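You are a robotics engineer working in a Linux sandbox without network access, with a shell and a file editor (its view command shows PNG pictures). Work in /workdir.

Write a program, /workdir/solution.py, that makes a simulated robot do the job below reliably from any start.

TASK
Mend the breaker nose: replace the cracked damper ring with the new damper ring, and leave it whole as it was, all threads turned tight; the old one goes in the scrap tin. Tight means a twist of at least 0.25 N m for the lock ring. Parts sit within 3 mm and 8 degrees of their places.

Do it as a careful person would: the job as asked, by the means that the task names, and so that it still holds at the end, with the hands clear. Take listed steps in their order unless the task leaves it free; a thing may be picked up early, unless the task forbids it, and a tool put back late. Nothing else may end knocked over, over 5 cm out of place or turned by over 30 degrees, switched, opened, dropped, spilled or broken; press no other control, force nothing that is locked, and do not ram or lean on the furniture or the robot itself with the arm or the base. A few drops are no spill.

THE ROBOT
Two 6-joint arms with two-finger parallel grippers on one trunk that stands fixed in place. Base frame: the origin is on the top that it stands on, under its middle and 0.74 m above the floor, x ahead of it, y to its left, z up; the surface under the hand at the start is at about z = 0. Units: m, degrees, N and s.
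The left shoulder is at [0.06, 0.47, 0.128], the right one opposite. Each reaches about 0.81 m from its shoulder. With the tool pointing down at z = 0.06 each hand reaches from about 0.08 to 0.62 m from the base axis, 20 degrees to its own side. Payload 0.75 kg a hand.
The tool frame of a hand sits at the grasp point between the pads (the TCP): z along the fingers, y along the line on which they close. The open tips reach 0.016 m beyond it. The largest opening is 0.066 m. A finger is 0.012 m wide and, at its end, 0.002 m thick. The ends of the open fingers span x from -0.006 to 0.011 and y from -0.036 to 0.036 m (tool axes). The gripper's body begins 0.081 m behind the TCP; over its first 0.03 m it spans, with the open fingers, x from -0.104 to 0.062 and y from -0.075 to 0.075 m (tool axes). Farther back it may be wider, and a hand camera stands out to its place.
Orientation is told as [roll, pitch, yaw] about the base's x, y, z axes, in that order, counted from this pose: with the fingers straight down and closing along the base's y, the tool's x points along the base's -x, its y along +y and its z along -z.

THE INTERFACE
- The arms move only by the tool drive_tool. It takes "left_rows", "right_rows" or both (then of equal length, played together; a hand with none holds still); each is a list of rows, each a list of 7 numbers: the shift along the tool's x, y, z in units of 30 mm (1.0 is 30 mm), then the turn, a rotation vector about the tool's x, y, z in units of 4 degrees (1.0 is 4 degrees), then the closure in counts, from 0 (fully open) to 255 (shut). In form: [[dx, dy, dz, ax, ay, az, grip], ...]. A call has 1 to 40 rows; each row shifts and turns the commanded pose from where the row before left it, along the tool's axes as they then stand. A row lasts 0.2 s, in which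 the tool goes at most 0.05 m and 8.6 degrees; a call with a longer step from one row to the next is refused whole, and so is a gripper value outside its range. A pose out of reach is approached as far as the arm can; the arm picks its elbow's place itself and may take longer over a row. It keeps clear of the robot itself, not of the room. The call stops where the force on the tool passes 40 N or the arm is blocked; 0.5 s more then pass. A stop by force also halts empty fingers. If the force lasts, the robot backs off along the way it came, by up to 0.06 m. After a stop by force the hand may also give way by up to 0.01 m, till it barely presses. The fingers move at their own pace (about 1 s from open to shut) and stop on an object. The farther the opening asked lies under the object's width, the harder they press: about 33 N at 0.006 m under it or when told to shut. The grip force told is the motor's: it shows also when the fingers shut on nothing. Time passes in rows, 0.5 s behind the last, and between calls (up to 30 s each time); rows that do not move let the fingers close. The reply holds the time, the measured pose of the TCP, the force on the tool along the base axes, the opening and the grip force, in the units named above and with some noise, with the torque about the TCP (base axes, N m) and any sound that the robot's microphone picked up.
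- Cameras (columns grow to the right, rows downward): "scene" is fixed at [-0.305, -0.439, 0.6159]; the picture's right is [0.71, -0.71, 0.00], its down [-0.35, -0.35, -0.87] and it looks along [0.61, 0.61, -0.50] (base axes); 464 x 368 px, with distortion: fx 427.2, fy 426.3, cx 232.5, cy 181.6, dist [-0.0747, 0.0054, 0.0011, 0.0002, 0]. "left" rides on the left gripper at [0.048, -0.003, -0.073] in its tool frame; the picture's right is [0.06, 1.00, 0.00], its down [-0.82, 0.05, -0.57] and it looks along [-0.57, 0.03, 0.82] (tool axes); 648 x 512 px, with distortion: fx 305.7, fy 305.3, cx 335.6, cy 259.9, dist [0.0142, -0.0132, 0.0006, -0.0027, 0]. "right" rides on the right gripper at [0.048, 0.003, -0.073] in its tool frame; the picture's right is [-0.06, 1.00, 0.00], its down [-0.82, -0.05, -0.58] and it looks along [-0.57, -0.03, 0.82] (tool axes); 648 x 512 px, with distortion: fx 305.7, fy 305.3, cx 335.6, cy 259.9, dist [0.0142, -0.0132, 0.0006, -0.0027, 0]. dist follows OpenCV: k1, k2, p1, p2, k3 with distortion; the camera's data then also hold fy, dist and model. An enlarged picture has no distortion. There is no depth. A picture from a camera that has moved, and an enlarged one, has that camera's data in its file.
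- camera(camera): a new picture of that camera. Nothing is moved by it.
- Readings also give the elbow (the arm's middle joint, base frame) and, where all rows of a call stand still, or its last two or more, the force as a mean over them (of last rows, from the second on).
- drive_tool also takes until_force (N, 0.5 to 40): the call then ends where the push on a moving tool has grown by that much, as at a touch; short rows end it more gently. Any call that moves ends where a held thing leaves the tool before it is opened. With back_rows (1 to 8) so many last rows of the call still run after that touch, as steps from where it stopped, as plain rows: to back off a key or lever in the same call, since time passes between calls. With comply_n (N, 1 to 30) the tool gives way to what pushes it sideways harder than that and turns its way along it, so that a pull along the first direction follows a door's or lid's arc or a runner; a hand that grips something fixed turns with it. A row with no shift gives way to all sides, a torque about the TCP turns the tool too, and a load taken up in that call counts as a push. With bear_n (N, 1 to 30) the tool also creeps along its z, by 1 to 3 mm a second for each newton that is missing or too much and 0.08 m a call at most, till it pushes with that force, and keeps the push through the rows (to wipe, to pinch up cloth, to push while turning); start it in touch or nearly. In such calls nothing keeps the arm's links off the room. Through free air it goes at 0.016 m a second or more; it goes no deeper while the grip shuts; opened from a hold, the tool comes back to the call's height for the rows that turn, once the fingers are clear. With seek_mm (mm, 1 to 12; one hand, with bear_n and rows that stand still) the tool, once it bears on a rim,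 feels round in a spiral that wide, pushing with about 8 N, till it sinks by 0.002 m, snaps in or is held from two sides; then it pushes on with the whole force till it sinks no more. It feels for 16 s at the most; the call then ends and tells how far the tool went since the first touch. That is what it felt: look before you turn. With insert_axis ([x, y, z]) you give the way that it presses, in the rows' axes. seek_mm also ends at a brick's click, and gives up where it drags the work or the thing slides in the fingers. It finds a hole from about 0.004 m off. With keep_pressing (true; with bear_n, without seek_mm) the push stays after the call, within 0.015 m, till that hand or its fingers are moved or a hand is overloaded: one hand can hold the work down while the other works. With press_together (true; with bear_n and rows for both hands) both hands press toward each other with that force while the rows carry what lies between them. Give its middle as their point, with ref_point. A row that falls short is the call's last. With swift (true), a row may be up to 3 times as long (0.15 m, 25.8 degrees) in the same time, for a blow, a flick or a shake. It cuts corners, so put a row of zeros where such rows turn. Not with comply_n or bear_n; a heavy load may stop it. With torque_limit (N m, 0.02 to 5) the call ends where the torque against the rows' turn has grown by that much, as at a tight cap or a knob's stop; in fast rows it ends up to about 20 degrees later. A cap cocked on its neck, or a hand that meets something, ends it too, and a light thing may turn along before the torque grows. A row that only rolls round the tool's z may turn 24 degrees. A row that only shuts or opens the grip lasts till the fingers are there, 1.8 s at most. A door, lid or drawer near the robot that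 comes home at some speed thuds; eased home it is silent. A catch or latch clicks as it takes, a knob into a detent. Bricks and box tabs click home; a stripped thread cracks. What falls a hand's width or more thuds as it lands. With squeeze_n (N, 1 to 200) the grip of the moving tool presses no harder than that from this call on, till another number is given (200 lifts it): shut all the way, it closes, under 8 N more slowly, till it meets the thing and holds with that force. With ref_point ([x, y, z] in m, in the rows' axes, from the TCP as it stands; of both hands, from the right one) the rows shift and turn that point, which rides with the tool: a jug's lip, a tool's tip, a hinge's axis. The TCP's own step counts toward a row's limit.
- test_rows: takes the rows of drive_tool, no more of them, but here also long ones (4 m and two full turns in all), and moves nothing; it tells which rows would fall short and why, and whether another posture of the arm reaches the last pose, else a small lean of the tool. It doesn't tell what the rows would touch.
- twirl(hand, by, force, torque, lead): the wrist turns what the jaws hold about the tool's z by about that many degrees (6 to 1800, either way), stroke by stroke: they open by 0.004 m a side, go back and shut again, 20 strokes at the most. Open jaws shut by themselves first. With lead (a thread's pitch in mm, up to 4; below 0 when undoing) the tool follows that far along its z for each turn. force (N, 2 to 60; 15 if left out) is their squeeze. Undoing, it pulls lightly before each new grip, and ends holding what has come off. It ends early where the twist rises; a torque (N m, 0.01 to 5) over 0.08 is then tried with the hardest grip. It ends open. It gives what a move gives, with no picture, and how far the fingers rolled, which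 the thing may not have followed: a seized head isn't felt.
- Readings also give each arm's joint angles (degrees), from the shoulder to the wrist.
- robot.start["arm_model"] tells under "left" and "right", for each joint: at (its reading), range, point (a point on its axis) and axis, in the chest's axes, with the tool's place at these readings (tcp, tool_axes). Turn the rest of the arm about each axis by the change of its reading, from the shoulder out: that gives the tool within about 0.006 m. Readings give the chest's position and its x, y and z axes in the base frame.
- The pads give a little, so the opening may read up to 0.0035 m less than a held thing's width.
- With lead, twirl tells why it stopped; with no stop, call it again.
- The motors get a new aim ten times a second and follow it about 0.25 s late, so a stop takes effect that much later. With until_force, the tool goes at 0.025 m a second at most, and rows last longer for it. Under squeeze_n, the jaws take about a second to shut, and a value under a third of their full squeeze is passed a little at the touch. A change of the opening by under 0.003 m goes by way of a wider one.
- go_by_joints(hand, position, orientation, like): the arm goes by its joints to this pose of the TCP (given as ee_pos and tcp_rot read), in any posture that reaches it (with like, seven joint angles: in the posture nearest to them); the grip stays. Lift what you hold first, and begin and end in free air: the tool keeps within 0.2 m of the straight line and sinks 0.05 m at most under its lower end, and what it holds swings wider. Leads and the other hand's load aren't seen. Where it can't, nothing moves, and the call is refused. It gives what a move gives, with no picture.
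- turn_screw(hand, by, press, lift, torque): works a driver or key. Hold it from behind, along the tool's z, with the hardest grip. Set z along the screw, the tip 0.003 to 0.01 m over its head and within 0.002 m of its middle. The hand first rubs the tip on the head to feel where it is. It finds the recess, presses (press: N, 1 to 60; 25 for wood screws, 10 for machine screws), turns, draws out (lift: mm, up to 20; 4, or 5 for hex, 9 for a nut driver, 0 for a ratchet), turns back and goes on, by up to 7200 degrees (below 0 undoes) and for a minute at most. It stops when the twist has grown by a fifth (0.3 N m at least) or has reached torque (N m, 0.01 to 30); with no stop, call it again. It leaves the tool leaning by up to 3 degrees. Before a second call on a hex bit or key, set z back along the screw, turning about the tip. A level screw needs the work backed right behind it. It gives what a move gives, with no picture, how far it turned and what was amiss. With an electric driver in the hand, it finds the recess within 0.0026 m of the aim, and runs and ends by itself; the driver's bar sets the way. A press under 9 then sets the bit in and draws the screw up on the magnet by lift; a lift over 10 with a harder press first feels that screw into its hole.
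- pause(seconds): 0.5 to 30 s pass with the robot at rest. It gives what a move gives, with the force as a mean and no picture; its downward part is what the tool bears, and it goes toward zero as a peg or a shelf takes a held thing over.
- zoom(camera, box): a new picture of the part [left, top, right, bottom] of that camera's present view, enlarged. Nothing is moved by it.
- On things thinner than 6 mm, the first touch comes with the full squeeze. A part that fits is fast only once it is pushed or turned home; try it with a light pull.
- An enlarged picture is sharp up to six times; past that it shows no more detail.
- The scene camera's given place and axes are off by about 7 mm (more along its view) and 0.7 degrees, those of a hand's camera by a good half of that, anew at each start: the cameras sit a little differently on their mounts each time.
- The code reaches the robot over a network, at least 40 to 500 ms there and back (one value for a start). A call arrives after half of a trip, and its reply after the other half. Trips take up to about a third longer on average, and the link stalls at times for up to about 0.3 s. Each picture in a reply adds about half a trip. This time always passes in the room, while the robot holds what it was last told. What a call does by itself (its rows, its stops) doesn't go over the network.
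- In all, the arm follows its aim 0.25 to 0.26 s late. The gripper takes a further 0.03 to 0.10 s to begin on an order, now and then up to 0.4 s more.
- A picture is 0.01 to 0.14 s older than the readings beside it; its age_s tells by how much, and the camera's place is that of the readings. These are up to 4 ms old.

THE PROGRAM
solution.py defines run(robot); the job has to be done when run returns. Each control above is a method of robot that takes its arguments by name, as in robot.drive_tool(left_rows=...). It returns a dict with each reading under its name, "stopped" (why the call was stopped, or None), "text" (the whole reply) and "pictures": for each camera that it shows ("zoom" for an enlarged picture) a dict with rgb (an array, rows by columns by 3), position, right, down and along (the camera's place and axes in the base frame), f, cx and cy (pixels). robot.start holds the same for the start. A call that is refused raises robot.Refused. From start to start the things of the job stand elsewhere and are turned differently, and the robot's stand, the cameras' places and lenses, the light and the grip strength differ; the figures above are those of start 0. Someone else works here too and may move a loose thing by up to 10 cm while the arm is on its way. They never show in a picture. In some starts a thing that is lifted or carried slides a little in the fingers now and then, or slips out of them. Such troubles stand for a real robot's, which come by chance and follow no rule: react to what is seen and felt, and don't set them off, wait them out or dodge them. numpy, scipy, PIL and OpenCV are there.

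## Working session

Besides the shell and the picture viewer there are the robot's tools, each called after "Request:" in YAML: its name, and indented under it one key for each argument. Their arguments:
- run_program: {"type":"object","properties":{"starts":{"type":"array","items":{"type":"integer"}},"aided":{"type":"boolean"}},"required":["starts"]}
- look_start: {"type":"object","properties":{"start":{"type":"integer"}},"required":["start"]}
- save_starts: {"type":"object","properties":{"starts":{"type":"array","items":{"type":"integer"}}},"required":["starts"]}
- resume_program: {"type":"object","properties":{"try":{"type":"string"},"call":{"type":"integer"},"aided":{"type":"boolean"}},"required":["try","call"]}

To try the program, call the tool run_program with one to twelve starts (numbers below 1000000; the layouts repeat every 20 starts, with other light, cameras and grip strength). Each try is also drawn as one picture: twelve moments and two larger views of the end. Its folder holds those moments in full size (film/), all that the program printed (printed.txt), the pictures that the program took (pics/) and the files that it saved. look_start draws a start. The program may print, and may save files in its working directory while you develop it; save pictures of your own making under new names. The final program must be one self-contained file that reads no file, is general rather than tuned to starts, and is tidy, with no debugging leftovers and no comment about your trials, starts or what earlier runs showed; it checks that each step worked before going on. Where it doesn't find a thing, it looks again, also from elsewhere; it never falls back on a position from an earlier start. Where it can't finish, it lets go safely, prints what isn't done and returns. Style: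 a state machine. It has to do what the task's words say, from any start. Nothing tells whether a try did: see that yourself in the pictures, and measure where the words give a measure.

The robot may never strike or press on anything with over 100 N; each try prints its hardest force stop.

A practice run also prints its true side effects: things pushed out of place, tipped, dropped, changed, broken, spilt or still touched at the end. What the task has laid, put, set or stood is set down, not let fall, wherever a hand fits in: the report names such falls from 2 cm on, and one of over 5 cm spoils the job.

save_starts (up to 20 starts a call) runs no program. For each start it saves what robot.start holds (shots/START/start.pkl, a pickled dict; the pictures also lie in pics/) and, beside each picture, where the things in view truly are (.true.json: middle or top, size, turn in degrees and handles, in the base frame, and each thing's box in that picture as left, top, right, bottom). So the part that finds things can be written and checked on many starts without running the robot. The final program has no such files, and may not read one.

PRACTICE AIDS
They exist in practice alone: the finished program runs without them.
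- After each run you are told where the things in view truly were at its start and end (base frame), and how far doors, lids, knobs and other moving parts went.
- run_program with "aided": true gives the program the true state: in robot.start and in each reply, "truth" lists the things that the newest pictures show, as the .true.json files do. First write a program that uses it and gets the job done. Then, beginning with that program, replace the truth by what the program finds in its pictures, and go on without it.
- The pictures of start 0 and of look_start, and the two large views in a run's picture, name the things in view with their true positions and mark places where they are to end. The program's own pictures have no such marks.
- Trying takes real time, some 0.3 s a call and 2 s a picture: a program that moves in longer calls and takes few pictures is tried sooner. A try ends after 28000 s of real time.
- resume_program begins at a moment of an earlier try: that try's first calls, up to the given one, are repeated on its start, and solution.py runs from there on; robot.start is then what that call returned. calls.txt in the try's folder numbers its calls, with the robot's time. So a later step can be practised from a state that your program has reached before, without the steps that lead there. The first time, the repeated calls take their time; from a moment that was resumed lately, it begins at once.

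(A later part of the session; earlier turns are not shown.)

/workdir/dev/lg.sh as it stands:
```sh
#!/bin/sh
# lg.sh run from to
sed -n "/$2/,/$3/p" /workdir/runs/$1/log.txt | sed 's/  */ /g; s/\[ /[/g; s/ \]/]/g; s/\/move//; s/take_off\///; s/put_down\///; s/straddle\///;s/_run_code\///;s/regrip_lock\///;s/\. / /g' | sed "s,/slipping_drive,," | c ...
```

```bash
cd /workdir; head -24 runs/025_start132/log.txt | cut -c1-190; echo ...; grep -n "spindle\|==" runs/025_start132/log.txt | head -16;  N=24 W=170 dev/lg.sh 025_start132 '== 79' 'PUT_DOWN'
```

```text
== 42 PUT_DOWN cap t 98 real 0
43 l over_free_spot/travel/move 14 [-105.4  -51.7  210.1] [ 0.9 -0.7] j6 -69 w 20.8 g 0 [-2. 10. -2.] -0.01 foot [-105.4  -50.6  202.5] 
   T cap [ -3.   4. 137.] tilt 26 yaw -86.0
44 look
Trouble: the dust cap slipped
!! cap Trouble: the dust cap slipped
== 44 RECOVER cap t 122 real 4
45 l recover/let_go/grip 2 [-104.7  -53.2  209.6] [ 0.9 -1.1] j6 -68 w 47.7 g 0 [-1.  0.  1.] 0.05 foot [-104.6  -52.1  202. ] 
46 l recover/glide/move 11 [-62.8 -80.  218. ] [ 0.7 -0.5] j6 -7 w 47.7 g 0 [-5. 13. -4.] 0.02  
Trouble: the left arm was stopped: out of reach
!! cap Trouble: the left arm was stopped: out of reach
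== 46 RECOVER cap t 126 real 7
47 l recover/let_go/grip 2 [-62.4 -80.7 218.9] [ 0.7 -0.8] j6 -7 w 47.7 g 0 [-4. 10. -4.] -0.01  
48 l recover/glide/move 4 [-62.2 -82.9 210.8] [ 1.4 -3.1] j6 -7 w 47.7 g 0 [ 2. -6. -2.] 0.02  
49 l seen_on_spindle/travel/move 10 [  1.5  -2.4 168.2] [-0.8  0.1] j6 54 w 47.7 g 0 [  9. -16.   6.] 0.0  
50 look
   jig 0.90 204 [-0.5  0.1 -0.5]
   spindle cap None
== 50 SEARCH cap t 132 real 11
51 look
   find cap None
   find cap None
52 l search/travel/move 13 [-130.7  106.4  289.1] [-0.  -0.5] j6 4 w 47.7 g 0 [-2.  6. -7.] -0.01  
53 look
...
1:== 42 PUT_DOWN cap t 98 real 0
7:== 44 RECOVER cap t 122 real 4
12:== 46 RECOVER cap t 126 real 7
15:49 l seen_on_spindle/travel/move 10 [  1.5  -2.4 168.2] [-0.8  0.1] j6 54 w 47.7 g 0 [  9. -16.   6.] 0.0  
18:   spindle cap None
19:== 50 SEARCH cap t 132 real 11
79:== 79 RECOVER cap t 192 real 57
85:85 l seen_on_spindle/travel/move 13 [  2.7  -0.4 172.9] [-0.5 -0.1] j6 -46 w 47.7 g 0 [-7. 14. -8.] -0.04  
88:   spindle cap 147.0 tilt 25
89:== 86 UNHOOK cap t 209 real 69
102:== 95 PUT_DOWN cap t 229 real 82
119:== 104 CHOOSE cap t 244 real 96
120:== 104 UNSCREW lock t 244 real 96
131:== 113 UNSCREW lock t 265 real 113
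143:== 122 UNSCREW lock t 286 real 130
153:== 129 UNSCREW lock t 303 real 143
== 79 RECOVER cap t 192 real 57
80 r recover/let_go/grip 2 [53 -128.6 221.6] [-0.4 0.3] j6 60 w 48.3 g 0 [-6 -8 -7.] -0.06 
81 r recover/glide 4 [52.1 -128.1 222.] [-0.7 0.5] j6 60 w 48.3 g 0 [4 6 3.] -0.04 
82 r rest/travel 11 [-51.7 -221.7 303.4] [-0 0.5] j6 -0 w 48.3 g 0 [-1 -5 -6.] 0.04 
83 r rest/travel 11 [123.4 -388.7 319.2] [-0.5 0.8] j6 -0 w 48.3 g 0 [3 2 1.] 0.0 
84 l use/travel 10 [-130.4 102.4 301.5] [0.1 -0.9] j6 4 w 47.7 g 0 [-3 12 -11.] 0.02 
85 l seen_on_spindle/travel 13 [2.7 -0.4 172.9] [-0.5 -0.1] j6 -46 w 47.7 g 0 [-7 14 -8.] -0.04 
86 look
 jig 0.88 153 [1.2 -0.6 -0.5]
 spindle cap 147.0 tilt 25
== 86 UNHOOK cap t 209 real 69
87 l unhook/travel 10 [2.1 -3.5 172.7] [-0.2 -0.4] j6 -168 w 47.7 g 0 [5 -11 5.] 0.05 
88 look
 jig 0.77 131 [-1.6 0 0.4]
89 l settle 7 [-0.2 0.6 172.] [15.6 -18.9] j6 -164 w 47.7 g 0 [0 2 -2.] -0.01 
90 l glide 6 [-1.5 1.1 155.2] [15.8 -19.1] j6 -163 w 47.7 g 0 [-2 4 -3.] 0.01 
91 l settle 4 [-1.9 1 154.8] [15.7 -19.1] j6 -163 w 47.7 g 0 [-2 2 1.] 0.0 
92 l settle 4 [-2.2 2.6 154.] [15.7 -18.7] j6 -163 w 47.7 g 0 [-5 8 -5.] -0.01 
93 l unhook/pinch/grip 2 [-3.4 1.4 153.9] [15.6 -18.9] j6 -163 w 32.7 g 33 [-3 4 0.] -0.04 
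94 l unhook/glide 9 [-1.2 -1.3 151.] [-0.8 0.4] j6 -168 w 32.7 g 34 [-6 12 -1.] -0.02 foot [-0 0.2 143.4] 
 T cap [1 0 142.] tilt 3 yaw -83.0
95 l draw_off/glide 10 [0.3 -3 179.4] [-0.2 -0.1] j6 -168 w 32.7 g 33 [7 -12 6.] 0.0 foot [1.6 -1.6 171.9] 
 T cap [2 -2 170.] tilt 2 yaw -83.0
== 95 PUT_DOWN cap t 229 real 82
```

Request:
run_program:
  starts: [156,157,158,159,160,161,162,163,164,166,170,175]

```text
start 156: the program ran to its end; ended at 699 s after 330 calls; force stops 0; side effects: none; picture: runs/026_start156/film.png
truly, at the start (base frame, m): new damper ring middle [0.295, 0.205, 0.007], turned -72.0 degrees; grip sleeve middle [0.285, 0.04, 0.105], turned -90.0 degrees; lock ring middle [0.285, 0.04, 0.127], turned -90.0 degrees; dust cap middle [0.285, 0.04, 0.145], turned -90.0 degrees; cracked damper ring middle [0.285, 0.04, 0.073], turned -90.0 degrees; scrap tin top [0.233, -0.143, 0.004], turned -64.0 degrees; breaker leaflet middle [0.491, 0.0, 0.133], turned -87.0 degrees; scrap tin middle [0.233, -0.143, 0.018], turned -64.0 degrees
truly, at the end (base frame, m): new damper ring middle [0.285, 0.04, 0.073], turned -96.0 degrees; thrust collar middle [0.285, 0.04, 0.084], turned -88.0 degrees; grip sleeve middle [0.285, 0.04, 0.105], turned 106.0 degrees; lock ring middle [0.285, 0.04, 0.127], turned 7.0 degrees; dust cap middle [0.285, 0.04, 0.145], turned -81.0 degrees; cracked damper ring middle [0.232, -0.143, 0.011], turned -5.0 degrees; scrap tin top [0.233, -0.143, 0.004], turned -64.0 degrees; demolition breaker middle [0.539, -0.374, 0.04], turned -90.0 degrees; scrap tin middle [0.233, -0.143, 0.018], turned -64.0 degrees; breaker leaflet middle [0.491, 0.0, 0.133], turned -87.0 degrees
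calls 330 t 699 real 568 []

start 157: the program ran to its end; ended at 451 s after 208 calls; force stops 0; side effects: none; picture: runs/026_start157/film.png
truly, at the start (base frame, m): new damper ring middle [0.113, 0.086, 0.007], turned -110.0 degrees; thrust collar middle [0.235, -0.01, 0.084], turned -90.0 degrees; grip sleeve middle [0.235, -0.01, 0.105], turned -90.0 degrees; lock ring middle [0.235, -0.01, 0.127], turned -90.0 degrees; dust cap middle [0.235, -0.01, 0.145], turned -90.0 degrees; cracked damper ring middle [0.235, -0.01, 0.073], turned -90.0 degrees; scrap tin top [0.182, -0.2, 0.004], turned -102.0 degrees; breaker leaflet middle [0.453, 0.078, 0.133], turned -81.0 degrees; scrap tin middle [0.182, -0.2, 0.018], turned -102.0 degrees; demolition breaker middle [0.489, -0.424, 0.04], turned -90.0 degrees
truly, at the end (base frame, m): new damper ring middle [0.235, -0.01, 0.073], turned -118.0 degrees; thrust collar middle [0.058, -0.067, 0.005], turned -145.0 degrees; grip sleeve middle [0.296, -0.193, 0.016], turned -150.0 degrees; lock ring middle [0.309, -0.108, 0.006], turned -93.0 degrees; dust cap middle [0.129, -0.06, 0.011], turned 72.0 degrees; cracked damper ring middle [0.182, -0.2, 0.011], turned -173.0 degrees; scrap tin top [0.182, -0.199, 0.004], turned -102.0 degrees; demolition breaker middle [0.489, -0.424, 0.04], turned -90.0 degrees; breaker leaflet middle [0.453, 0.078, 0.133], turned -81.0 degrees; scrap tin middle [0.182, -0.199, 0.018], turned -102.0 degrees
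calls 208 t 451 real 371 ['177 collar Trouble: the right arm does not reach that far', '179 collar Trouble: the right arm does not reach that far']

start 158: the program ran to its end; ended at 946 s after 492 calls; force stops 1, the hardest at 40 N; side effects: none; picture: runs/026_start158/film.png
truly, at the start (base frame, m): new damper ring middle [0.114, -0.018, 0.007], turned 36.0 degrees; grip sleeve middle [0.235, -0.01, 0.105], turned -90.0 degrees; lock ring middle [0.235, -0.01, 0.127], turned -90.0 degrees; dust cap middle [0.235, -0.01, 0.145], turned -90.0 degrees; cracked damper ring middle [0.235, -0.01, 0.073], turned -90.0 degrees; scrap tin top [0.174, -0.243, 0.004], turned -123.0 degrees; scrap tin middle [0.174, -0.243, 0.018], turned -123.0 degrees; breaker leaflet middle [0.481, 0.039, 0.133], turned -85.0 degrees; demolition breaker middle [0.489, -0.424, 0.04], turned -90.0 degrees
truly, at the end (base frame, m): new damper ring middle [0.114, -0.018, 0.007], turned 36.0 degrees; thrust collar middle [0.075, -0.127, 0.005], turned -131.0 degrees; grip sleeve middle [0.341, -0.174, 0.016], turned -53.0 degrees; lock ring middle [0.15, -0.095, 0.006], turned 166.0 degrees; dust cap middle [0.283, -0.113, 0.011], turned 139.0 degrees; cracked damper ring middle [0.175, -0.242, 0.011], turned -12.0 degrees; scrap tin top [0.174, -0.243, 0.004], turned -123.0 degrees; demolition breaker middle [0.489, -0.424, 0.04], turned -90.0 degrees; scrap tin middle [0.174, -0.243, 0.018], turned -123.0 degrees; breaker leaflet middle [0.481, 0.039, 0.133], turned -85.0 degrees
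calls 492 t 946 real 632 ['167 new Trouble: the fingers did not settle round the new damper ring', '191 new Trouble: the fingers did not settle round the new damper ring', '468 new s are from after the stop); the commanded pose is now the measured one']

start 159: the program ran to its end; ended at 599 s after 311 calls; force stops 0; side effects: none; picture: runs/026_start159/film.png
truly, at the start (base frame, m): new damper ring middle [0.212, -0.129, 0.007], turned -162.0 degrees; grip sleeve middle [0.235, -0.01, 0.105], turned -90.0 degrees; lock ring middle [0.235, -0.01, 0.127], turned -90.0 degrees; dust cap middle [0.235, -0.01, 0.145], turned -90.0 degrees; cracked damper ring middle [0.235, -0.01, 0.073], turned -90.0 degrees; scrap tin top [0.192, -0.255, 0.004], turned -91.0 degrees; demolition breaker middle [0.489, -0.424, 0.04], turned -90.0 degrees; scrap tin middle [0.192, -0.255, 0.018], turned -91.0 degrees; breaker leaflet middle [0.432, 0.112, 0.133], turned -88.0 degrees
truly, at the end (base frame, m): new damper ring middle [0.235, -0.01, 0.073], turned -20.0 degrees; thrust collar middle [0.235, -0.01, 0.084], turned 90.0 degrees; grip sleeve middle [0.235, -0.01, 0.105], turned -90.0 degrees; lock ring middle [0.235, -0.01, 0.127], turned 18.0 degrees; dust cap middle [0.235, -0.01, 0.145], turned -90.0 degrees; cracked damper ring middle [0.192, -0.254, 0.011], turned -160.0 degrees; scrap tin top [0.192, -0.255, 0.004], turned -91.0 degrees; demolition breaker middle [0.489, -0.424, 0.04], turned -90.0 degrees; breaker leaflet middle [0.433, 0.112, 0.133], turned -88.0 degrees; scrap tin middle [0.192, -0.255, 0.018], turned -91.0 degrees
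calls 311 t 599 real 513 []

start 160: the program ran to its end; ended at 557 s after 304 calls; force stops 0; side effects: none; picture: runs/026_start160/film.png
truly, at the start (base frame, m): new damper ring middle [0.289, 0.136, 0.007], turned 169.0 degrees; grip sleeve middle [0.285, 0.04, 0.105], turned -90.0 degrees; lock ring middle [0.285, 0.04, 0.127], turned -90.0 degrees; dust cap middle [0.285, 0.04, 0.145], turned -90.0 degrees; cracked damper ring middle [0.285, 0.04, 0.073], turned -90.0 degrees; scrap tin top [0.175, -0.059, 0.004], turned -86.0 degrees; breaker leaflet middle [0.532, 0.169, 0.133], turned -88.0 degrees; demolition breaker middle [0.539, -0.374, 0.04], turned -90.0 degrees; scrap tin middle [0.175, -0.059, 0.018], turned -86.0 degrees
truly, at the end (base frame, m): new damper ring middle [0.285, 0.04, 0.073], turned 32.0 degrees; thrust collar middle [0.285, 0.04, 0.084], turned -90.0 degrees; grip sleeve middle [0.285, 0.04, 0.105], turned -89.0 degrees; lock ring middle [0.285, 0.04, 0.127], turned 17.0 degrees; dust cap middle [0.285, 0.04, 0.145], turned -90.0 degrees; cracked damper ring middle [0.175, -0.059, 0.011], turned -55.0 degrees; scrap tin top [0.175, -0.059, 0.004], turned -86.0 degrees; breaker leaflet middle [0.532, 0.169, 0.133], turned -88.0 degrees; demolition breaker middle [0.539, -0.374, 0.04], turned -90.0 degrees
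calls 304 t 557 real 483 []

start 161: the program ran to its end; ended at 667 s after 307 calls; force stops 0; side effects: none; picture: runs/026_start161/film.png
truly, at the start (base frame, m): new damper ring middle [0.219, 0.215, 0.007], turned -90.0 degrees; thrust collar middle [0.235, -0.01, 0.084], turned -90.0 degrees; grip sleeve middle [0.235, -0.01, 0.105], turned -90.0 degrees; lock ring middle [0.235, -0.01, 0.127], turned -90.0 degrees; dust cap middle [0.235, -0.01, 0.145], turned -90.0 degrees; cracked damper ring middle [0.235, -0.01, 0.073], turned -90.0 degrees; scrap tin top [0.142, -0.137, 0.004], turned -94.0 degrees; breaker leaflet middle [0.487, 0.076, 0.133], turned -87.0 degrees; scrap tin middle [0.142, -0.137, 0.018], turned -94.0 degrees
truly, at the end (base frame, m): new damper ring middle [0.235, -0.01, 0.073], turned -102.0 degrees; thrust collar middle [0.235, -0.01, 0.084], turned 130.0 degrees; grip sleeve middle [0.235, -0.01, 0.105], turned -89.0 degrees; lock ring middle [0.235, -0.01, 0.127], turned 18.0 degrees; dust cap middle [0.235, -0.01, 0.145], turned -78.0 degrees; cracked damper ring middle [0.142, -0.137, 0.011], turned -163.0 degrees; scrap tin top [0.142, -0.137, 0.004], turned -94.0 degrees; demolition breaker middle [0.489, -0.424, 0.04], turned -90.0 degrees; breaker leaflet middle [0.487, 0.076, 0.133], turned -87.0 degrees; scrap tin middle [0.142, -0.137, 0.018], turned -94.0 degrees
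calls 307 t 667 real 542 []

start 162: the program ran to its end; ended at 728 s after 427 calls; force stops 0; side effects: none; picture: runs/026_start162/film.png
truly, at the start (base frame, m): new damper ring middle [0.277, 0.255, 0.007], turned -21.0 degrees; grip sleeve middle [0.235, 0.04, 0.105], turned -90.0 degrees; lock ring middle [0.235, 0.04, 0.127], turned -90.0 degrees; dust cap middle [0.235, 0.04, 0.145], turned -90.0 degrees; cracked damper ring middle [0.235, 0.04, 0.073], turned -90.0 degrees; scrap tin top [0.151, -0.134, 0.004], turned -91.0 degrees; breaker leaflet middle [0.469, 0.06, 0.133], turned -91.0 degrees; demolition breaker middle [0.489, -0.374, 0.04], turned -90.0 degrees
truly, at the end (base frame, m): new damper ring middle [0.235, 0.04, 0.073], turned -54.0 degrees; thrust collar middle [0.158, 0.086, 0.012], turned -48.0 degrees; grip sleeve middle [0.206, 0.171, 0.016], turned -45.0 degrees; lock ring middle [0.143, 0.111, 0.006], turned -131.0 degrees; dust cap middle [0.286, 0.141, 0.011], turned 42.0 degrees; cracked damper ring middle [0.15, -0.138, 0.011], turned -153.0 degrees; scrap tin top [0.152, -0.131, 0.004], turned -91.0 degrees; demolition breaker middle [0.489, -0.374, 0.04], turned -90.0 degrees; breaker leaflet middle [0.469, 0.06, 0.133], turned -91.0 degrees; scrap tin middle [0.152, -0.131, 0.018], turned -91.0 degrees
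calls 427 t 728 real 647 ['124 heard: thud', '124 collar e held thing left the tool; the commanded pose is now the measured one']

start 163: the program ran to its end; ended at 602 s after 315 calls; force stops 0; side effects: none; picture: runs/026_start163/film.png
truly, at the start (base frame, m): new damper ring middle [0.32, 0.099, 0.007], turned 147.0 degrees; grip sleeve middle [0.235, -0.01, 0.105], turned -90.0 degrees; lock ring middle [0.235, -0.01, 0.127], turned -90.0 degrees; dust cap middle [0.235, -0.01, 0.145], turned -90.0 degrees; cracked damper ring middle [0.235, -0.01, 0.073], turned -90.0 degrees; scrap tin top [0.227, -0.168, 0.004], turned -110.0 degrees; breaker leaflet middle [0.493, 0.121, 0.133], turned -92.0 degrees; scrap tin middle [0.227, -0.168, 0.018], turned -110.0 degrees; demolition breaker middle [0.489, -0.424, 0.04], turned -90.0 degrees
truly, at the end (base frame, m): new damper ring middle [0.235, -0.01, 0.073], turned -105.0 degrees; thrust collar middle [0.235, -0.01, 0.084], turned 131.0 degrees; grip sleeve middle [0.235, -0.01, 0.105], turned -90.0 degrees; lock ring middle [0.235, -0.01, 0.127], turned 19.0 degrees; dust cap middle [0.235, -0.01, 0.145], turned -104.0 degrees; cracked damper ring middle [0.226, -0.168, 0.011], turned -177.0 degrees; scrap tin top [0.228, -0.168, 0.004], turned -110.0 degrees; demolition breaker middle [0.489, -0.424, 0.04], turned -90.0 degrees; breaker leaflet middle [0.493, 0.121, 0.133], turned -92.0 degrees; scrap tin middle [0.228, -0.168, 0.018], turned -110.0 degrees
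calls 315 t 602 real 502 ['155 new Trouble: the fingers missed the new damper ring']

start 164: the program ran to its end; ended at 588 s after 314 calls; force stops 0; side effects: none; picture: runs/026_start164/film.png
truly, at the start (base frame, m): new damper ring middle [0.266, 0.086, 0.007], turned -176.0 degrees; thrust collar middle [0.235, -0.01, 0.084], turned -90.0 degrees; grip sleeve middle [0.235, -0.01, 0.105], turned -90.0 degrees; lock ring middle [0.235, -0.01, 0.127], turned -90.0 degrees; dust cap middle [0.235, -0.01, 0.145], turned -90.0 degrees; cracked damper ring middle [0.235, -0.01, 0.073], turned -90.0 degrees; scrap tin top [0.193, -0.207, 0.004], turned -88.0 degrees; breaker leaflet middle [0.496, 0.092, 0.133], turned -86.0 degrees; scrap tin middle [0.193, -0.207, 0.018], turned -88.0 degrees; demolition breaker middle [0.489, -0.424, 0.04], turned -90.0 degrees
truly, at the end (base frame, m): new damper ring middle [0.235, -0.01, 0.073], turned 37.0 degrees; thrust collar middle [0.235, -0.01, 0.084], turned -80.0 degrees; grip sleeve middle [0.235, -0.01, 0.105], turned -88.0 degrees; lock ring middle [0.235, -0.01, 0.127], turned 12.0 degrees; dust cap middle [0.235, -0.01, 0.145], turned -89.0 degrees; cracked damper ring middle [0.191, -0.207, 0.011], turned -157.0 degrees; scrap tin top [0.193, -0.207, 0.004], turned -88.0 degrees; demolition breaker middle [0.489, -0.424, 0.04], turned -90.0 degrees; breaker leaflet middle [0.496, 0.092, 0.133], turned -86.0 degrees; scrap tin middle [0.193, -0.207, 0.018], turned -88.0 degrees
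calls 314 t 588 real 509 ['84 lock e held thing left the tool; the commanded pose is now the measured one']

start 166: the program ran to its end; ended at 604 s after 325 calls; force stops 0; side effects: none; picture: runs/026_start166/film.png
truly, at the start (base frame, m): new damper ring middle [0.211, 0.12, 0.007], turned -54.0 degrees; grip sleeve middle [0.285, -0.01, 0.105], turned -90.0 degrees; lock ring middle [0.285, -0.01, 0.127], turned -90.0 degrees; dust cap middle [0.285, -0.01, 0.145], turned -90.0 degrees; cracked damper ring middle [0.285, -0.01, 0.073], turned -90.0 degrees; scrap tin top [0.198, -0.217, 0.004], turned -79.0 degrees; breaker leaflet middle [0.498, -0.059, 0.133], turned -100.0 degrees; scrap tin middle [0.198, -0.217, 0.018], turned -79.0 degrees; demolition breaker middle [0.539, -0.424, 0.04], turned -90.0 degrees
truly, at the end (base frame, m): new damper ring middle [0.285, -0.01, 0.073], turned -51.0 degrees; thrust collar middle [0.285, -0.01, 0.084], turned -91.0 degrees; grip sleeve middle [0.285, -0.01, 0.105], turned -90.0 degrees; lock ring middle [0.285, -0.01, 0.127], turned 1.0 degrees; dust cap middle [0.285, -0.01, 0.145], turned -90.0 degrees; cracked damper ring middle [0.202, -0.219, 0.011], turned -143.0 degrees; scrap tin top [0.199, -0.216, 0.004], turned -79.0 degrees; demolition breaker middle [0.539, -0.424, 0.04], turned -90.0 degrees; scrap tin middle [0.199, -0.216, 0.018], turned -79.0 degrees; breaker leaflet middle [0.498, -0.059, 0.133], turned -100.0 degrees
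calls 325 t 604 real 522 []

start 170: the program ran to its end; ended at 640 s after 340 calls; force stops 0; side effects: none; picture: runs/026_start170/film.png
truly, at the start (base frame, m): new damper ring middle [0.326, 0.128, 0.007], turned 85.0 degrees; grip sleeve middle [0.335, -0.01, 0.105], turned -90.0 degrees; lock ring middle [0.335, -0.01, 0.127], turned -90.0 degrees; dust cap middle [0.335, -0.01, 0.145], turned -90.0 degrees; cracked damper ring middle [0.335, -0.01, 0.073], turned -90.0 degrees; scrap tin top [0.445, -0.183, 0.004], turned -61.0 degrees; breaker leaflet middle [0.502, 0.15, 0.133], turned -90.0 degrees; scrap tin middle [0.445, -0.183, 0.018], turned -61.0 degrees; extension bar middle [0.035, 0.29, 0.009], turned -94.0 degrees
truly, at the end (base frame, m): new damper ring middle [0.335, -0.01, 0.073], turned -133.0 degrees; thrust collar middle [0.335, -0.01, 0.084], turned -60.0 degrees; grip sleeve middle [0.335, -0.01, 0.105], turned -25.0 degrees; lock ring middle [0.335, -0.01, 0.127], turned -3.0 degrees; dust cap middle [0.335, -0.01, 0.145], turned -91.0 degrees; cracked damper ring middle [0.445, -0.18, 0.011], turned -122.0 degrees; scrap tin top [0.447, -0.182, 0.004], turned -61.0 degrees; breaker leaflet middle [0.502, 0.15, 0.133], turned -90.0 degrees; demolition breaker middle [0.589, -0.424, 0.04], turned -90.0 degrees; scrap tin middle [0.447, -0.182, 0.018], turned -61.0 degrees
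calls 340 t 640 real 540 []

start 175: the program ran to its end; ended at 592 s after 301 calls; force stops 0; side effects: none; picture: runs/026_start175/film.png
truly, at the start (base frame, m): new damper ring middle [0.147, 0.024, 0.007], turned 61.0 degrees; grip sleeve middle [0.235, -0.01, 0.105], turned -90.0 degrees; lock ring middle [0.235, -0.01, 0.127], turned -90.0 degrees; dust cap middle [0.235, -0.01, 0.145], turned -90.0 degrees; cracked damper ring middle [0.235, -0.01, 0.073], turned -90.0 degrees; scrap tin top [0.275, -0.226, 0.004], turned -90.0 degrees; breaker leaflet middle [0.444, 0.132, 0.133], turned -78.0 degrees; scrap tin middle [0.275, -0.226, 0.018], turned -90.0 degrees; demolition breaker middle [0.489, -0.424, 0.04], turned -90.0 degrees
truly, at the end (base frame, m): new damper ring middle [0.235, -0.01, 0.073], turned 0.0 degrees; thrust collar middle [0.235, -0.01, 0.084], turned -90.0 degrees; grip sleeve middle [0.235, -0.01, 0.105], turned -90.0 degrees; lock ring middle [0.235, -0.01, 0.127], turned 18.0 degrees; dust cap middle [0.235, -0.01, 0.145], turned -90.0 degrees; cracked damper ring middle [0.275, -0.228, 0.011], turned -161.0 degrees; scrap tin top [0.275, -0.226, 0.004], turned -90.0 degrees; demolition breaker middle [0.489, -0.424, 0.04], turned -90.0 degrees; breaker leaflet middle [0.444, 0.132, 0.133], turned -78.0 degrees; scrap tin middle [0.275, -0.226, 0.018], turned -90.0 degrees
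calls 301 t 592 real 516 []
```

```bash
cd /workdir; grep -n "==\|Trouble" runs/026_start157/log.txt | grep -v '!!' | sed -n 18,40p | cut -c1-100; N=30 W=170 dev/lg.sh 026_start157 '== 1[01][0-9] PUT_DOWN collar' 'CHOOSE'; N=30 W=170 dev/lg.sh 026_start157 'PICK_UP collar' '== 181'
```

```text
154:== 101 TAKE_OFF collar t 223 real 210
167:== 112 PUT_DOWN collar t 249 real 225
180:== 121 CHOOSE collar t 266 real 241
181:== 121 TAKE_OFF old t 266 real 241
197:== 135 PUT_DOWN old t 299 real 263
216:== 147 CHOOSE old t 322 real 285
220:== 150 PICK_UP new t 332 real 290
232:== 159 SLIDE_ON new t 348 real 302
245:== 169 INSPECT new t 373 real 320
249:== 170 CHOOSE new t 373 real 321
253:== 173 PICK_UP collar t 383 real 325
260:== 177 CHOOSE collar t 390 real 331
261:== 177 PICK_UP collar t 390 real 332
262:Trouble: the right arm does not reach that far
264:== 177 RECOVER collar t 390 real 332
267:== 179 CHOOSE collar t 396 real 335
268:== 179 PICK_UP collar t 396 real 335
269:Trouble: the right arm does not reach that far
271:== 179 RECOVER collar t 396 real 336
274:== 181 CHOOSE collar t 400 real 337
275:== 181 PICK_UP collar t 400 real 337
276:Trouble: the right arm does not reach that far
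278:== 181 RECOVER collar t 400 real 338
== 112 PUT_DOWN collar t 249 real 225
113 r over_free_spot/travel 15 [-156.8 -111.6 178.] [0.2 -0.1] j6 68 w 41.0 g 33 [-1 2 -1.] -0.01 foot [-157.9 -111.5 175.2] 
114 look
 part collar 0.91 103 tool [1.4 0 18.8] [-0.5 0.] world [-158.1 -111.7 174.9] True
115 r set_down 7 [-153.4 -112.9 45.5] [0.1 -0.4] j6 67 w 41.0 g 33 [1 7 -1.] -0.01 foot [-154.7 -113.2 42.7] 
116 look
 part collar 0.90 102 tool [1.3 -0 18.9] [-0.4 -0.] world [-154.9 -112.6 42.5] True
117 r set_down/glide 8 [-152.5 -112.8 6.3] [0.1 -0.3] j6 67 w 41.0 g 33 [-0 2 -3.] -0.08 foot [-153.8 -113.2 3.4] 
118 r press/glide 5 [-151.6 -112.2 3.3] [0.3 0.2] j6 67 w 41.0 g 33 [0 4 9.] -0.08 foot [-152.9 -112.5 0.4] 
119 r set_down/let_go/grip 2 [-151.4 -112.1 3.3] [0.4 0.2] j6 68 w 56.0 g 0 [0 1 2.] -0.06 foot [-152.7 -112.4 0.4] 
120 r set_down/glide 8 [-152.8 -111.4 47.] [0.3 0.1] j6 68 w 56.0 g 0 [0 8 1.] 0.03 
121 look
 find collar [-152.9 -112.3 0.2]
== 121 CHOOSE collar t 266 real 241
== 173 PICK_UP collar t 383 real 325
174 r pick_up/travel 13 [-152 -113.2 173.5] [0.3 -0.5] j6 78 w 56.6 g 0 [1 5 -2.] -0.03 
175 look
 find collar [-152.8 -113.6 -0.5]
176 r pick_up 7 [-147.4 -111.7 45.2] [0.2 -0.3] j6 77 w 56.6 g 0 [2 13 -1.] 0.03 
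177 look
 find collar [-181.1 -49.1 0.5]
== 177 CHOOSE collar t 390 real 331
== 177 PICK_UP collar t 390 real 332
Trouble: the right arm does not reach that far
!! collar Trouble: the right arm does not reach that far
== 177 RECOVER collar t 390 real 332
178 r recover/let_go/grip 2 [-147.6 -112.1 45.2] [0.2 -0.4] j6 77 w 56.6 g 0 [2 12 -2.] 0.02 
179 r recover/glide 16 [-146.9 -115.5 177.7] [0.7 0.3] j6 77 w 56.6 g 0 [-1 -6 -4.] -0.04 
== 179 CHOOSE collar t 396 real 335
== 179 PICK_UP collar t 396 real 335
Trouble: the right arm does not reach that far
!! collar Trouble: the right arm does not reach that far
== 179 RECOVER collar t 396 real 336
180 r recover/let_go/grip 2 [-146.9 -115.4 177.8] [0.7 0.3] j6 77 w 56.6 g 0 [0 -3 -1.] -0.02 
181 r recover/glide 4 [-146.9 -116.6 176.7] [0.9 0.] j6 77 w 56.6 g 0 [2 13 4.] 0.07 
== 181 CHOOSE collar t 400 real 337
== 181 PICK_UP collar t 400 real 337
Trouble: the right arm does not reach that far
!! collar Trouble: the right arm does not reach that far
== 181 RECOVER collar t 400 real 338
== 183 PICK_UP collar t 403 real 340
Trouble: the right arm does not reach that far
!! collar Trouble: the right arm does not reach that far
== 183 RECOVER collar t 403 real 340
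```

```bash
cd /workdir; N=60 W=170 dev/lg.sh 026_start158 'PICK_UP new' '== 191'
```

```text
== 148 PICK_UP new t 317 real 287
149 r pick_up/travel 18 [-122.3 -4.5 176.1] [0.2 0.] j6 79 w 58.8 g 0 [-1 -6 -4.] 0.03 
150 look
 find new [-123.1 -5.5 -0.4]
151 r pick_up 7 [-121.5 -7.7 44.8] [0.2 -0.6] j6 79 w 58.8 g 0 [-1 -4 -5.] 0.02 
152 look
 find new [-121.9 -5.6 -0.7]
153 r glide 9 [-122.7 -5.5 4.] [0.3 -0.2] j6 79 w 58.8 g 0 [-4 -1 -1.] -0.12 
154 r settle 4 [-123.2 -4.6 4.] [0.2 0.] j6 79 w 58.8 g 0 [-4 -3 -1.] -0.08 
155 r settle 4 [-123.2 -4.6 3.9] [0.2 0.] j6 79 w 58.8 g 0 [-4 -9 -1.] -0.09 
156 r settle 4 [-123.2 -5.4 3.9] [0.2 -0.] j6 79 w 58.8 g 0 [-4 -6 -1.] -0.01 
157 r settle 4 [-123.2 -4 4.1] [0 0.3] j6 79 w 58.8 g 0 [-5 -0 1.] -0.08 
158 r settle 4 [-123.4 -5.2 3.9] [0.1 0.3] j6 79 w 58.8 g 0 [-5 -5 -2.] 0.11 
159 r settle 4 [-123.1 -4 3.9] [0.1 0.7] j6 79 w 58.8 g 0 [-4 3 1.] 0.06 
160 r settle 4 [-123.1 -5.3 3.7] [0.3 0.4] j6 79 w 58.8 g 0 [-5 6 2.] 0.16 
161 r settle 4 [-123.2 -4.4 3.4] [0.2 0.8] j6 79 w 58.8 g 0 [-6 0 -2.] 0.1 
162 r settle 4 [-123.8 -4.3 4.] [-0.1 0.8] j6 79 w 58.8 g 0 [-7 1 -1.] 0.18 
163 r settle 4 [-122.4 -5.7 3.] [0.5 0.7] j6 78 w 58.8 g 0 [-5 8 2.] 0.29 
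164 r settle 4 [-123.6 -4.8 4.1] [0.1 0.1] j6 79 w 58.8 g 0 [-6 12 5.] -0.06 
165 r settle 4 [-123.4 -5.6 3.7] [0.1 0.3] j6 79 w 58.8 g 0 [-7 -3 0.] 0.17 
166 r settle 4 [-123.4 -4.7 3.7] [0 0.5] j6 79 w 58.8 g 0 [-7 -3 -0.] 0.2 
167 r settle 4 [-123.5 -4.6 3.8] [0 0.5] j6 79 w 58.8 g 0 [-6 -1 -0.] 0.33 
Trouble: the fingers did not settle round the new damper ring
!! new Trouble: the fingers did not settle round the new damper ring
== 167 RECOVER new t 352 real 306
168 r recover/let_go/grip 2 [-123.5 -4.6 3.8] [0 0.5] j6 79 w 58.8 g 0 [-7 -1 -1.] 0.28 
169 r recover/glide 21 [-119 -5.6 175.8] [-0 0.5] j6 79 w 58.8 g 0 [0 4 2.] 0.01 
== 169 CHOOSE new t 358 real 308
== 169 PICK_UP new t 358 real 308
170 r pick_up/travel 8 [-118.2 -5.6 173.7] [-0.1 -0.1] j6 80 w 58.8 g 0 [-0 -0 -0.] -0.03 
171 look
 find new [-123.2 -5.5 -0.6]
172 r pick_up 7 [-116.5 -6.8 41.] [-0.1 -0.9] j6 79 w 58.8 g 0 [0 14 -1.] 0.08 
173 look
 find new [-121.9 -5.1 -1.]
174 r settle 4 [-115.1 -6.8 41.] [-0.3 -0.6] j6 79 w 58.8 g 0 [1 3 1.] 0.06 
175 r settle 4 [-115.8 -6.4 41.3] [-0.2 -0.6] j6 79 w 58.8 g 0 [-0 -4 -1.] 0.01 
176 r settle 4 [-117.4 -5.4 41.3] [0 -0.4] j6 79 w 58.8 g 0 [-1 4 1.] 0.05 
177 r glide 8 [-123.3 -5.9 3.1] [0.2 -0.4] j6 80 w 58.8 g 0 [-4 -1 0.] -0.02 
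178 r settle 4 [-123.8 -5.4 3.4] [0.1 -0.3] j6 80 w 58.8 g 0 [-6 3 4.] -0.23 
179 r settle 4 [-123.7 -4.7 3.4] [0 -0.1] j6 80 w 58.8 g 0 [-6 0 3.] -0.17 
180 r settle 4 [-123.7 -4.5 3.4] [0 0.1] j6 80 w 58.8 g 0 [-7 -1 1.] -0.16 
181 r settle 4 [-123.7 -4.5 3.4] [0 0.1] j6 80 w 58.8 g 0 [-8 -0 1.] -0.18 
182 r settle 4 [-123.7 -4.6 3.4] [0.1 0.3] j6 80 w 58.8 g 0 [-8 4 3.] -0.22 
183 r settle 4 [-123.9 -4.5 3.6] [-0.1 0.6] j6 79 w 58.8 g 0 [-8 0 3.] -0.31 
184 r settle 4 [-123.9 -4.6 3.6] [-0 0.7] j6 79 w 58.8 g 0 [-7 1 0.] -0.11 
185 r settle 5 [-124.3 -5.5 4.] [-0.1 -0.1] j6 79 w 58.8 g 0 [-7 -7 1.] -0.16 
186 r settle 4 [-123.7 -4.3 3.2] [0.1 0.4] j6 80 w 58.8 g 0 [-6 -2 1.] -0.14 
187 r settle 4 [-123.7 -4.4 3.4] [0.1 0.5] j6 79 w 58.8 g 0 [-6 -1 -0.] -0.15 
188 r settle 4 [-123.7 -4.5 3.2] [0.1 0.5] j6 79 w 58.8 g 0 [-6 -0 1.] -0.21 
189 r settle 4 [-123.9 -3.9 3.4] [0.1 0.8] j6 79 w 58.8 g 0 [-8 5 4.] -0.3 
190 r settle 4 [-123.9 -4.7 3.4] [0.1 0.6] j6 79 w 58.8 g 0 [-6 -0 3.] -0.23 
191 r settle 4 [-123.8 -4.5 3.3] [0.1 0.8] j6 79 w 58.8 g 0 [-8 -2 3.] -0.21 
Trouble: the fingers did not settle round the new damper ring
!! new Trouble: the fingers did not settle round the new damper ring
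== 191 RECOVER new t 395 real 330
== 193 PICK_UP new t 401 real 332
194 r pick_up/travel 8 [-118.6 -5.4 166.8] [-0.1 -1.1] j6 79 w 58.8 g 0 [2 15 4.] -0.01 
195 look
 find new [-123.2 -5.3 -0.7]
```

```bash
cd /workdir; N=30 W=170 dev/lg.sh 026_start162 'TAKE_OFF collar' '== 191'
```

```text
== 114 TAKE_OFF collar t 236 real 219
115 l take_hold/travel 15 [0.9 -1.5 172.8] [-0.1 0.4] j6 -6 w 56.7 g 0 [-4 10 -6.] -0.03 
116 look
 jig 0.97 225 [0.3 -0 -0.]
117 l glide 11 [0.2 -0.4 97.8] [-0.1 0.6] j6 -6 w 56.7 g 0 [-1 0 -1.] 0.04 
118 l glide 5 [0.3 -0.8 80.6] [-0.1 0.4] j6 -6 w 56.7 g 0 [3 -8 0.] -0.01 
119 l settle 4 [0.1 -0.2 82.5] [-0.2 0.7] j6 -6 w 56.7 g 0 [-1 3 -1.] 0.02 
120 l take_hold/pinch/grip 2 [-0.5 -2 82.8] [-0.2 0.3] j6 -6 w 40.8 g 33 [-1 2 -0.] 0.0 
121 l glide 7 [-0.5 -1.8 93.8] [-0.1 0.3] j6 -6 w 40.8 g 33 [5 -13 2.] -0.01 
122 l draw_off/glide 13 [-0.7 -2.6 137.7] [-0.1 0.7] j6 -6 w 40.8 g 33 [6 -15 3.] -0.01 foot [-0.2 -0.6 135.] 
123 l draw_off/glide 12 [-1.2 -3.4 171.3] [-0.1 0.7] j6 -6 w 40.8 g 33 [2 -8 1.] -0.01 foot [-0.8 -1.4 168.6] 
== 123 PUT_DOWN collar t 257 real 232
124 l over_free_spot/travel 15 [-83 69.3 176.4] [0.1 -0.1] j6 50 w 24.6 g 0 [-3 12 -6.] 0.04 foot [-84.1 71 173.6] ['heard: thud', 'stopped in row 9 (left hand): the held
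!! heard: thud
Trouble: the left arm was stopped: stopped in row 9 (left hand): the held thing left the tool; the commanded pose is now the measured one
!! collar e held thing left the tool; the commanded pose is now the measured one
== 124 RECOVER collar t 260 real 234
125 l recover/let_go/grip 2 [-81 68.1 177.4] [0.1 -0.2] j6 50 w 56.8 g 0 [-5 13 -6.] 0.01 foot [-82.2 69.8 174.6] 
126 l recover/glide 4 [-80 67.5 178.2] [-0.2 -0.4] j6 50 w 56.8 g 0 [-4 13 -5.] -0.05 
127 l seen_on_spindle/travel 10 [2.6 -0.1 170.8] [-0.5 0.7] j6 -6 w 56.8 g 0 [1 2 -2.] -0.03 
128 look
 jig 0.96 224 [0 0 -0.]
 spindle collar None
== 128 SEARCH collar t 266 real 239
129 look
 find collar None
 find collar None
130 l search/travel 9 [-8.2 144.1 289.3] [-0.3 0.3] j6 -6 w 56.8 g 0 [-1 -1 -2.] 0.02 
131 look
 find collar [-73.2 54.3 -0.2]
```

```bash
cd /workdir; grep -n "==\|Trouble\|heard\|stopped" runs/026_start162/log.txt | grep -v '!!' | sed -n 24,50p | cut -c1-130; N=44 W=170 dev/lg.sh 026_start162 'PICK_UP collar' 'zzz'; grep -n -B6 "^468" runs/026_start158/log.txt | cut -c1-220; ls runs/026_start158/pics | sed -n 1,200p | grep -E "^15[02]"; ls runs/026_start162/pics | grep png | tr '\n' ' '
```

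```text
188:== 128 SEARCH collar t 266 real 239
195:== 131 CHOOSE collar t 270 real 244
199:== 134 TAKE_OFF old t 278 real 247
213:== 146 PUT_DOWN old t 303 real 265
231:== 157 CHOOSE old t 322 real 282
235:== 160 PICK_UP new t 331 real 288
250:== 172 SLIDE_ON new t 351 real 301
265:== 184 INSPECT new t 378 real 321
269:== 185 CHOOSE new t 378 real 322
273:== 188 PICK_UP collar t 387 real 326
281:== 192 SEARCH collar t 394 real 332
285:== 194 CHOOSE collar t 397 real 334
289:== 197 PICK_UP collar t 407 real 339
297:== 201 SEARCH collar t 414 real 344
301:== 203 CHOOSE collar t 417 real 347
302:== 203 PICK_UP collar t 417 real 348
309:== 206 SEARCH collar t 421 real 352
313:== 208 CHOOSE collar t 424 real 355
314:== 208 PICK_UP collar t 424 real 355
321:== 211 SEARCH collar t 428 real 360
325:== 213 CHOOSE collar t 430 real 363
326:== 213 PICK_UP collar t 430 real 363
333:== 216 SEARCH collar t 434 real 368
337:== 218 CHOOSE collar t 437 real 370
338:== 218 PICK_UP collar t 437 real 371
345:== 221 SEARCH collar t 441 real 374
349:== 223 CHOOSE collar t 444 real 377
== 188 PICK_UP collar t 387 real 326
189 r pick_up/travel 15 [-75.5 54.6 166.2] [15.4 1.5] j6 -67 w 56.6 g 0 [-2 -20 -9.] 0.07 
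190 look
 find collar [-70.4 56 0.2]
191 r pick_up 7 [-72.3 54 36.] [12 -10.] j6 -68 w 56.6 g 0 [1 8 0.] 0.01 
192 look
 find collar None
 find collar None
== 192 SEARCH collar t 394 real 332
193 r search/travel 7 [-73.8 55.7 158.4] [16.2 2.2] j6 -66 w 56.6 g 0 [-1 -11 -8.] 0.02 
194 look
 find collar [-70.5 56.5 0.1]
== 194 CHOOSE collar t 397 real 334
195 r rest/travel 17 [-110.2 -180.1 297.7] [-0.2 -0.5] j6 -1 w 56.6 g 0 [-2 -5 -7.] -0.01 
196 r rest/travel 10 [69.8 -343.3 318.1] [-0.5 -0.3] j6 -1 w 56.6 g 0 [8 4 6.] 0.1 
197 l use/travel 10 [-9.8 148.8 303.5] [0.1 -0.7] j6 -7 w 57.8 g 0 [-6 9 -9.] 0.09 
== 197 PICK_UP collar t 407 real 339
198 l pick_up/travel 15 [-68.1 55.9 169.] [12.6 -6.4] j6 -127 w 56.9 g 0 [0 -1 -6.] -0.14 
199 look
 find collar [-71.9 52.5 -0.]
200 l pick_up 8 [-71.4 54.5 42.2] [12.8 -6.8] j6 -120 w 56.9 g 0 [-0 -8 -5.] -0.06 
201 look
 find collar None
 find collar None
== 201 SEARCH collar t 414 real 344
202 l search/travel 8 [-69.7 52.3 180.8] [13.2 -7.2] j6 -127 w 56.9 g 0 [0 1 0.] 0.01 
203 look
 find collar [-71.7 52.5 -0.1]
== 203 CHOOSE collar t 417 real 347
== 203 PICK_UP collar t 417 real 348
204 look
 find collar [-71.7 52.5 -0.1]
205 l pick_up 8 [-72.3 56 41.2] [12.6 -6.7] j6 -120 w 56.9 g 0 [-1 2 -8.] -0.11 
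206 look
 find collar None
 find collar None
== 206 SEARCH collar t 421 real 352
207 l search/travel 8 [-71 52.7 180.3] [13 -7.] j6 -127 w 56.9 g 0 [-0 4 -1.] -0.1 
208 look
 find collar [-71.8 52.8 -0.2]
== 208 CHOOSE collar t 424 real 355
== 208 PICK_UP collar t 424 real 355
209 look
 find collar [-71.9 52.8 -0.2]
624-464 look
625-   find new [-123.1   -5.6   -0.7]
626-465 r _run_code/pick_up/move 8 [-118.1   -9.3   39.6] [ 0.1 -1.3] j6 79 w 58.8 g 0 [-1. -0. -4.] 0.06  
627-466 look
628-   find new [-121.7   -5.4   -0.9]
629-467 r straddle/settle/move 4 [-116.9   -5.4   39.7] [ 0.2 -0.1] j6 79 w 58.8 g 0 [ 0. -1.  0.] 0.03  
630:468 r straddle/glide/move 8 [-123.8   -5.9    5. ] [-0.1 -0.6] j6 79 w 58.8 g 0 [-0. -0. -4.] -0.04  ['stops so far: 1, the hardest at 40 N', 'stopped in row 6 (right hand): the force on the tool passed its limit at 
150_right.json
150_right.png
152_right.json
152_right.png
000_left.png 000_right.png 000_scene.png 006_left.png 009_left.png 011_left.png 014_left.png 016_left.png 019_left.png 025_right.png 028_right.png 030_right.png 033_right.png 035_right.png 038_right.png 045_left.png 056_left.png 058_left.png 066_left.png 069_left.png 077_left.png 086_left.png 095_left.png 105_left.png 113_left.png 116_left.png 121_left.png 124_left.png 134_left.png 136_left.png 142_left.png 144_left.png 158_left.png 159_left.png 161_left.png 167_right.png 181_right.png 183_right.png 188_right.png 190_right.png 196_left.png 198_left.png 209_left.png 221_left.png 227_right.png 229_right.png 231_right.png 237_left.png 239_left.png 241_left.png 242_left.png 244_left.png 246_left.png 247_left.png 249_left.png 252_left.png 253_left.png 255_left.png 257_left.png 258_left.png 260_left.png 262_left.png 263_left.png 265_left.png 267_left.png 268_left.png 271_left.png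 273_left.png 274_left.png 276_left.png 278_left.png 279_left.png 281_left.png 283_left.png 284_left.png 286_left.png 288_left.png 289_left.png 292_left.png 294_left.png 295_left.png 297_left.png 299_left.png 300_left.png 302_left.png 304_left.png 305_left.png 307_left.png 310_left.png 311_left.png 313_left.png 315_left.png 316_left.png 318_left.png 320_left.png 321_left.png 323_left.png 325_left.png 326_left.png 328_left.png 331_left.png 332_left.png 334_left.png 336_left.png 337_left.png 339_left.png 341_left.png 343_left.png 345_left.png 347_left.png 349_left.png 351_left.png 354_left.png 355_left.png 357_left.png 359_left.png 361_left.png 363_left.png 365_left.png 367_left.png 369_left.png 371_left.png 373_left.png 375_left.png 378_left.png 379_left.png 381_left.png 383_left.png 384_left.png 386_left.png 388_left.png 389_left.png 391_left.png 393_left.png 395_left.png 397_left.png 399_left.png 402_left.png 404_left.png 406_left.png 408_left.png 410_left.png 412_left.png 413_left.png 415_left.png 417_left.png 418_left.png 420_left.png 422_left.png 423_left.png 425_left.png 428_left.png 429_left.png 431_left.png 433_left.png 434_left.png 436_left.png 438_left.png 439_left.png 441_left.png 443_left.png 445_left.png 447_left.png 449_left.png 450_left.png 452_left.png 455_left.png 457_left.png 459_left.png 461_left.png 463_left.png 465_left.png 467_left.png 468_left.png 470_left.png 472_left.png 
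```

```bash
cd /workdir; cat dev/lab.py; grep -A1 "^468" runs/026_start158/log.txt | cut -c100-420; python3 - <<'E'
import cv2,numpy as np
a=[cv2.imread(f) for f in ['runs/026_start158/pics/150_right.png','runs/026_start158/pics/152_right.png','runs/026_start162/pics/237_left.png','runs/026_start162/pics/239_left.png']]
cv2.imwrite('dev/m1.png',np.vstack([np.hstack(a[:2]),np.hstack(a[2:])]))
E
```

```text
import sys,glob,time,pickle; sys.path.insert(0,'/workdir/dev')
from core import *; from rec import *; from mont import mont; from draw import overlay
np.set_printoptions(precision=1,suppress=True,linewidth=200)
DR=list(np.array([(23,66,80),(22,80,89),(27.2,89,121),(20,121,133),(18,133,155)])*MM)
class Lab:
    def __init__(s,r):
        s.run,s.L=load(r);st=s.L[0][3]
        for c in st['pictures']: st['pictures'][c]=pic(s.run,s.L[0],c)
        s.start=st;s.arms={k:Arm(s,k) for k in('left','right')}
        for k,a in s.arms.items():
            v=View(st['pictures'][k]);f=fit_fingers(v,a.tool,a.opening);a.mount=inverse(f.frame)@v.camera
        s.T={t['name']:t for e in s.L[::-1] for t in e[3].get('truth',[]) if 'centre' in t}
        s.nose=np.array(s.T['dust cap']['centre'])*[1,1,0]
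    def camera(s,camera): return {'pictures':{camera:pic(s.run,s.L[s.k])}}
    def look(s,k):
        s.k=k;a=s.arms[list(s.L[k][3]['pictures'])[0]];a.read(s.L[k-1][3]);return a,a.look()
def S12():
    for r,T,C in pickle.load(open('/workdir/dev/S12.pkl','rb')):
        run,L=load(r);V={}
        for k,(c,m) in C.items(): v=V[k]=View(pic(run,L[k]));v.camera=c;v.covered=m
        yield r[-3:],T,level(np.array(T['dust cap']['centre'])*[1,1,0]),V
PARTS=[CAP,LOCK,SLEEVE,COLLAR,OLD,NEW]
def S8():
    for rn in('/workdir/runs/008_start8','/workdir/runs/008_start2'):
        l=Lab(rn);fs=sorted(glob.glob(rn+'/state_*.pkl'),key=lambda f:int(f.split('_')[-1][:-4]));k0=0
        for f in fs:
            n,d,ar,side=pickle.load(open(f,'rb'));l.arms[side].bias=ar[side]['bias']
            for e in l.L[k0+1:n+1]:
                if e[1]=='camera' and e[2]['camera']==side:
                    a,v=l.look(e[0]);yield rn[-1]+':%d'%e[0],{t['name']:t for t in e[3]['truth'] if 'centre' in t},level(l.nose),v,a
            k0=n
def loose():
    for r,T,jig,v,a in S8(): yield r,T,jig,v
    for r,T,jig,V in S12():
        for k,v in V.items(): yield r+':%d'%k,T,jig,v
def views(rn,sel=None):
    """(n, view, tool, opening, jig, held, part, stack, truth) for each look of a harness run."""
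    run,L=load('/workdir/runs/'+rn);byn={e[0]:e for e in L};T={}
    off=0
    f=open(run+'/views.pkl','rb');last=0
    while True:
        try: n,cam,tool,op,jig,held,part,stack=pickle.load(f)
        except EOFError: return
        for k in range(last,n+1):
            if k in byn: T.update({t['name']:t for t in byn[k][3].get('truth') or [] if 'centre' in t})
        last=n
        if sel is not None and n not in sel: continue
        v=View(pic(run,byn[n]));v.camera=cam;cover_fingers(v,tool,op)
        if held is not None: v.cover(drum(part.radius+MM,0,part.height),tool@held)
        yield n,v,tool,op,jig,held,part,stack,dict(T)
def state(rn,n):
    fs=sorted(int(f.split('_')[-1][:-4]) for f in glob.glob('/workdir/runs/%s/state_*.pkl'%rn))
    k=max(k for k in fs if k<=n);return pickle.load(open('/workdir/runs/%s/state_%d.pkl'%(rn,k),'rb'))[1]
  ['stops so far: 1, the hardest at 40 N', 'stopped in row 6 (right hand): the force on the tool passed its limit at 40 N (the readings are from after the']
 limit at 40 N (the readings are from after the stop); the commanded pose is now the measured one
```

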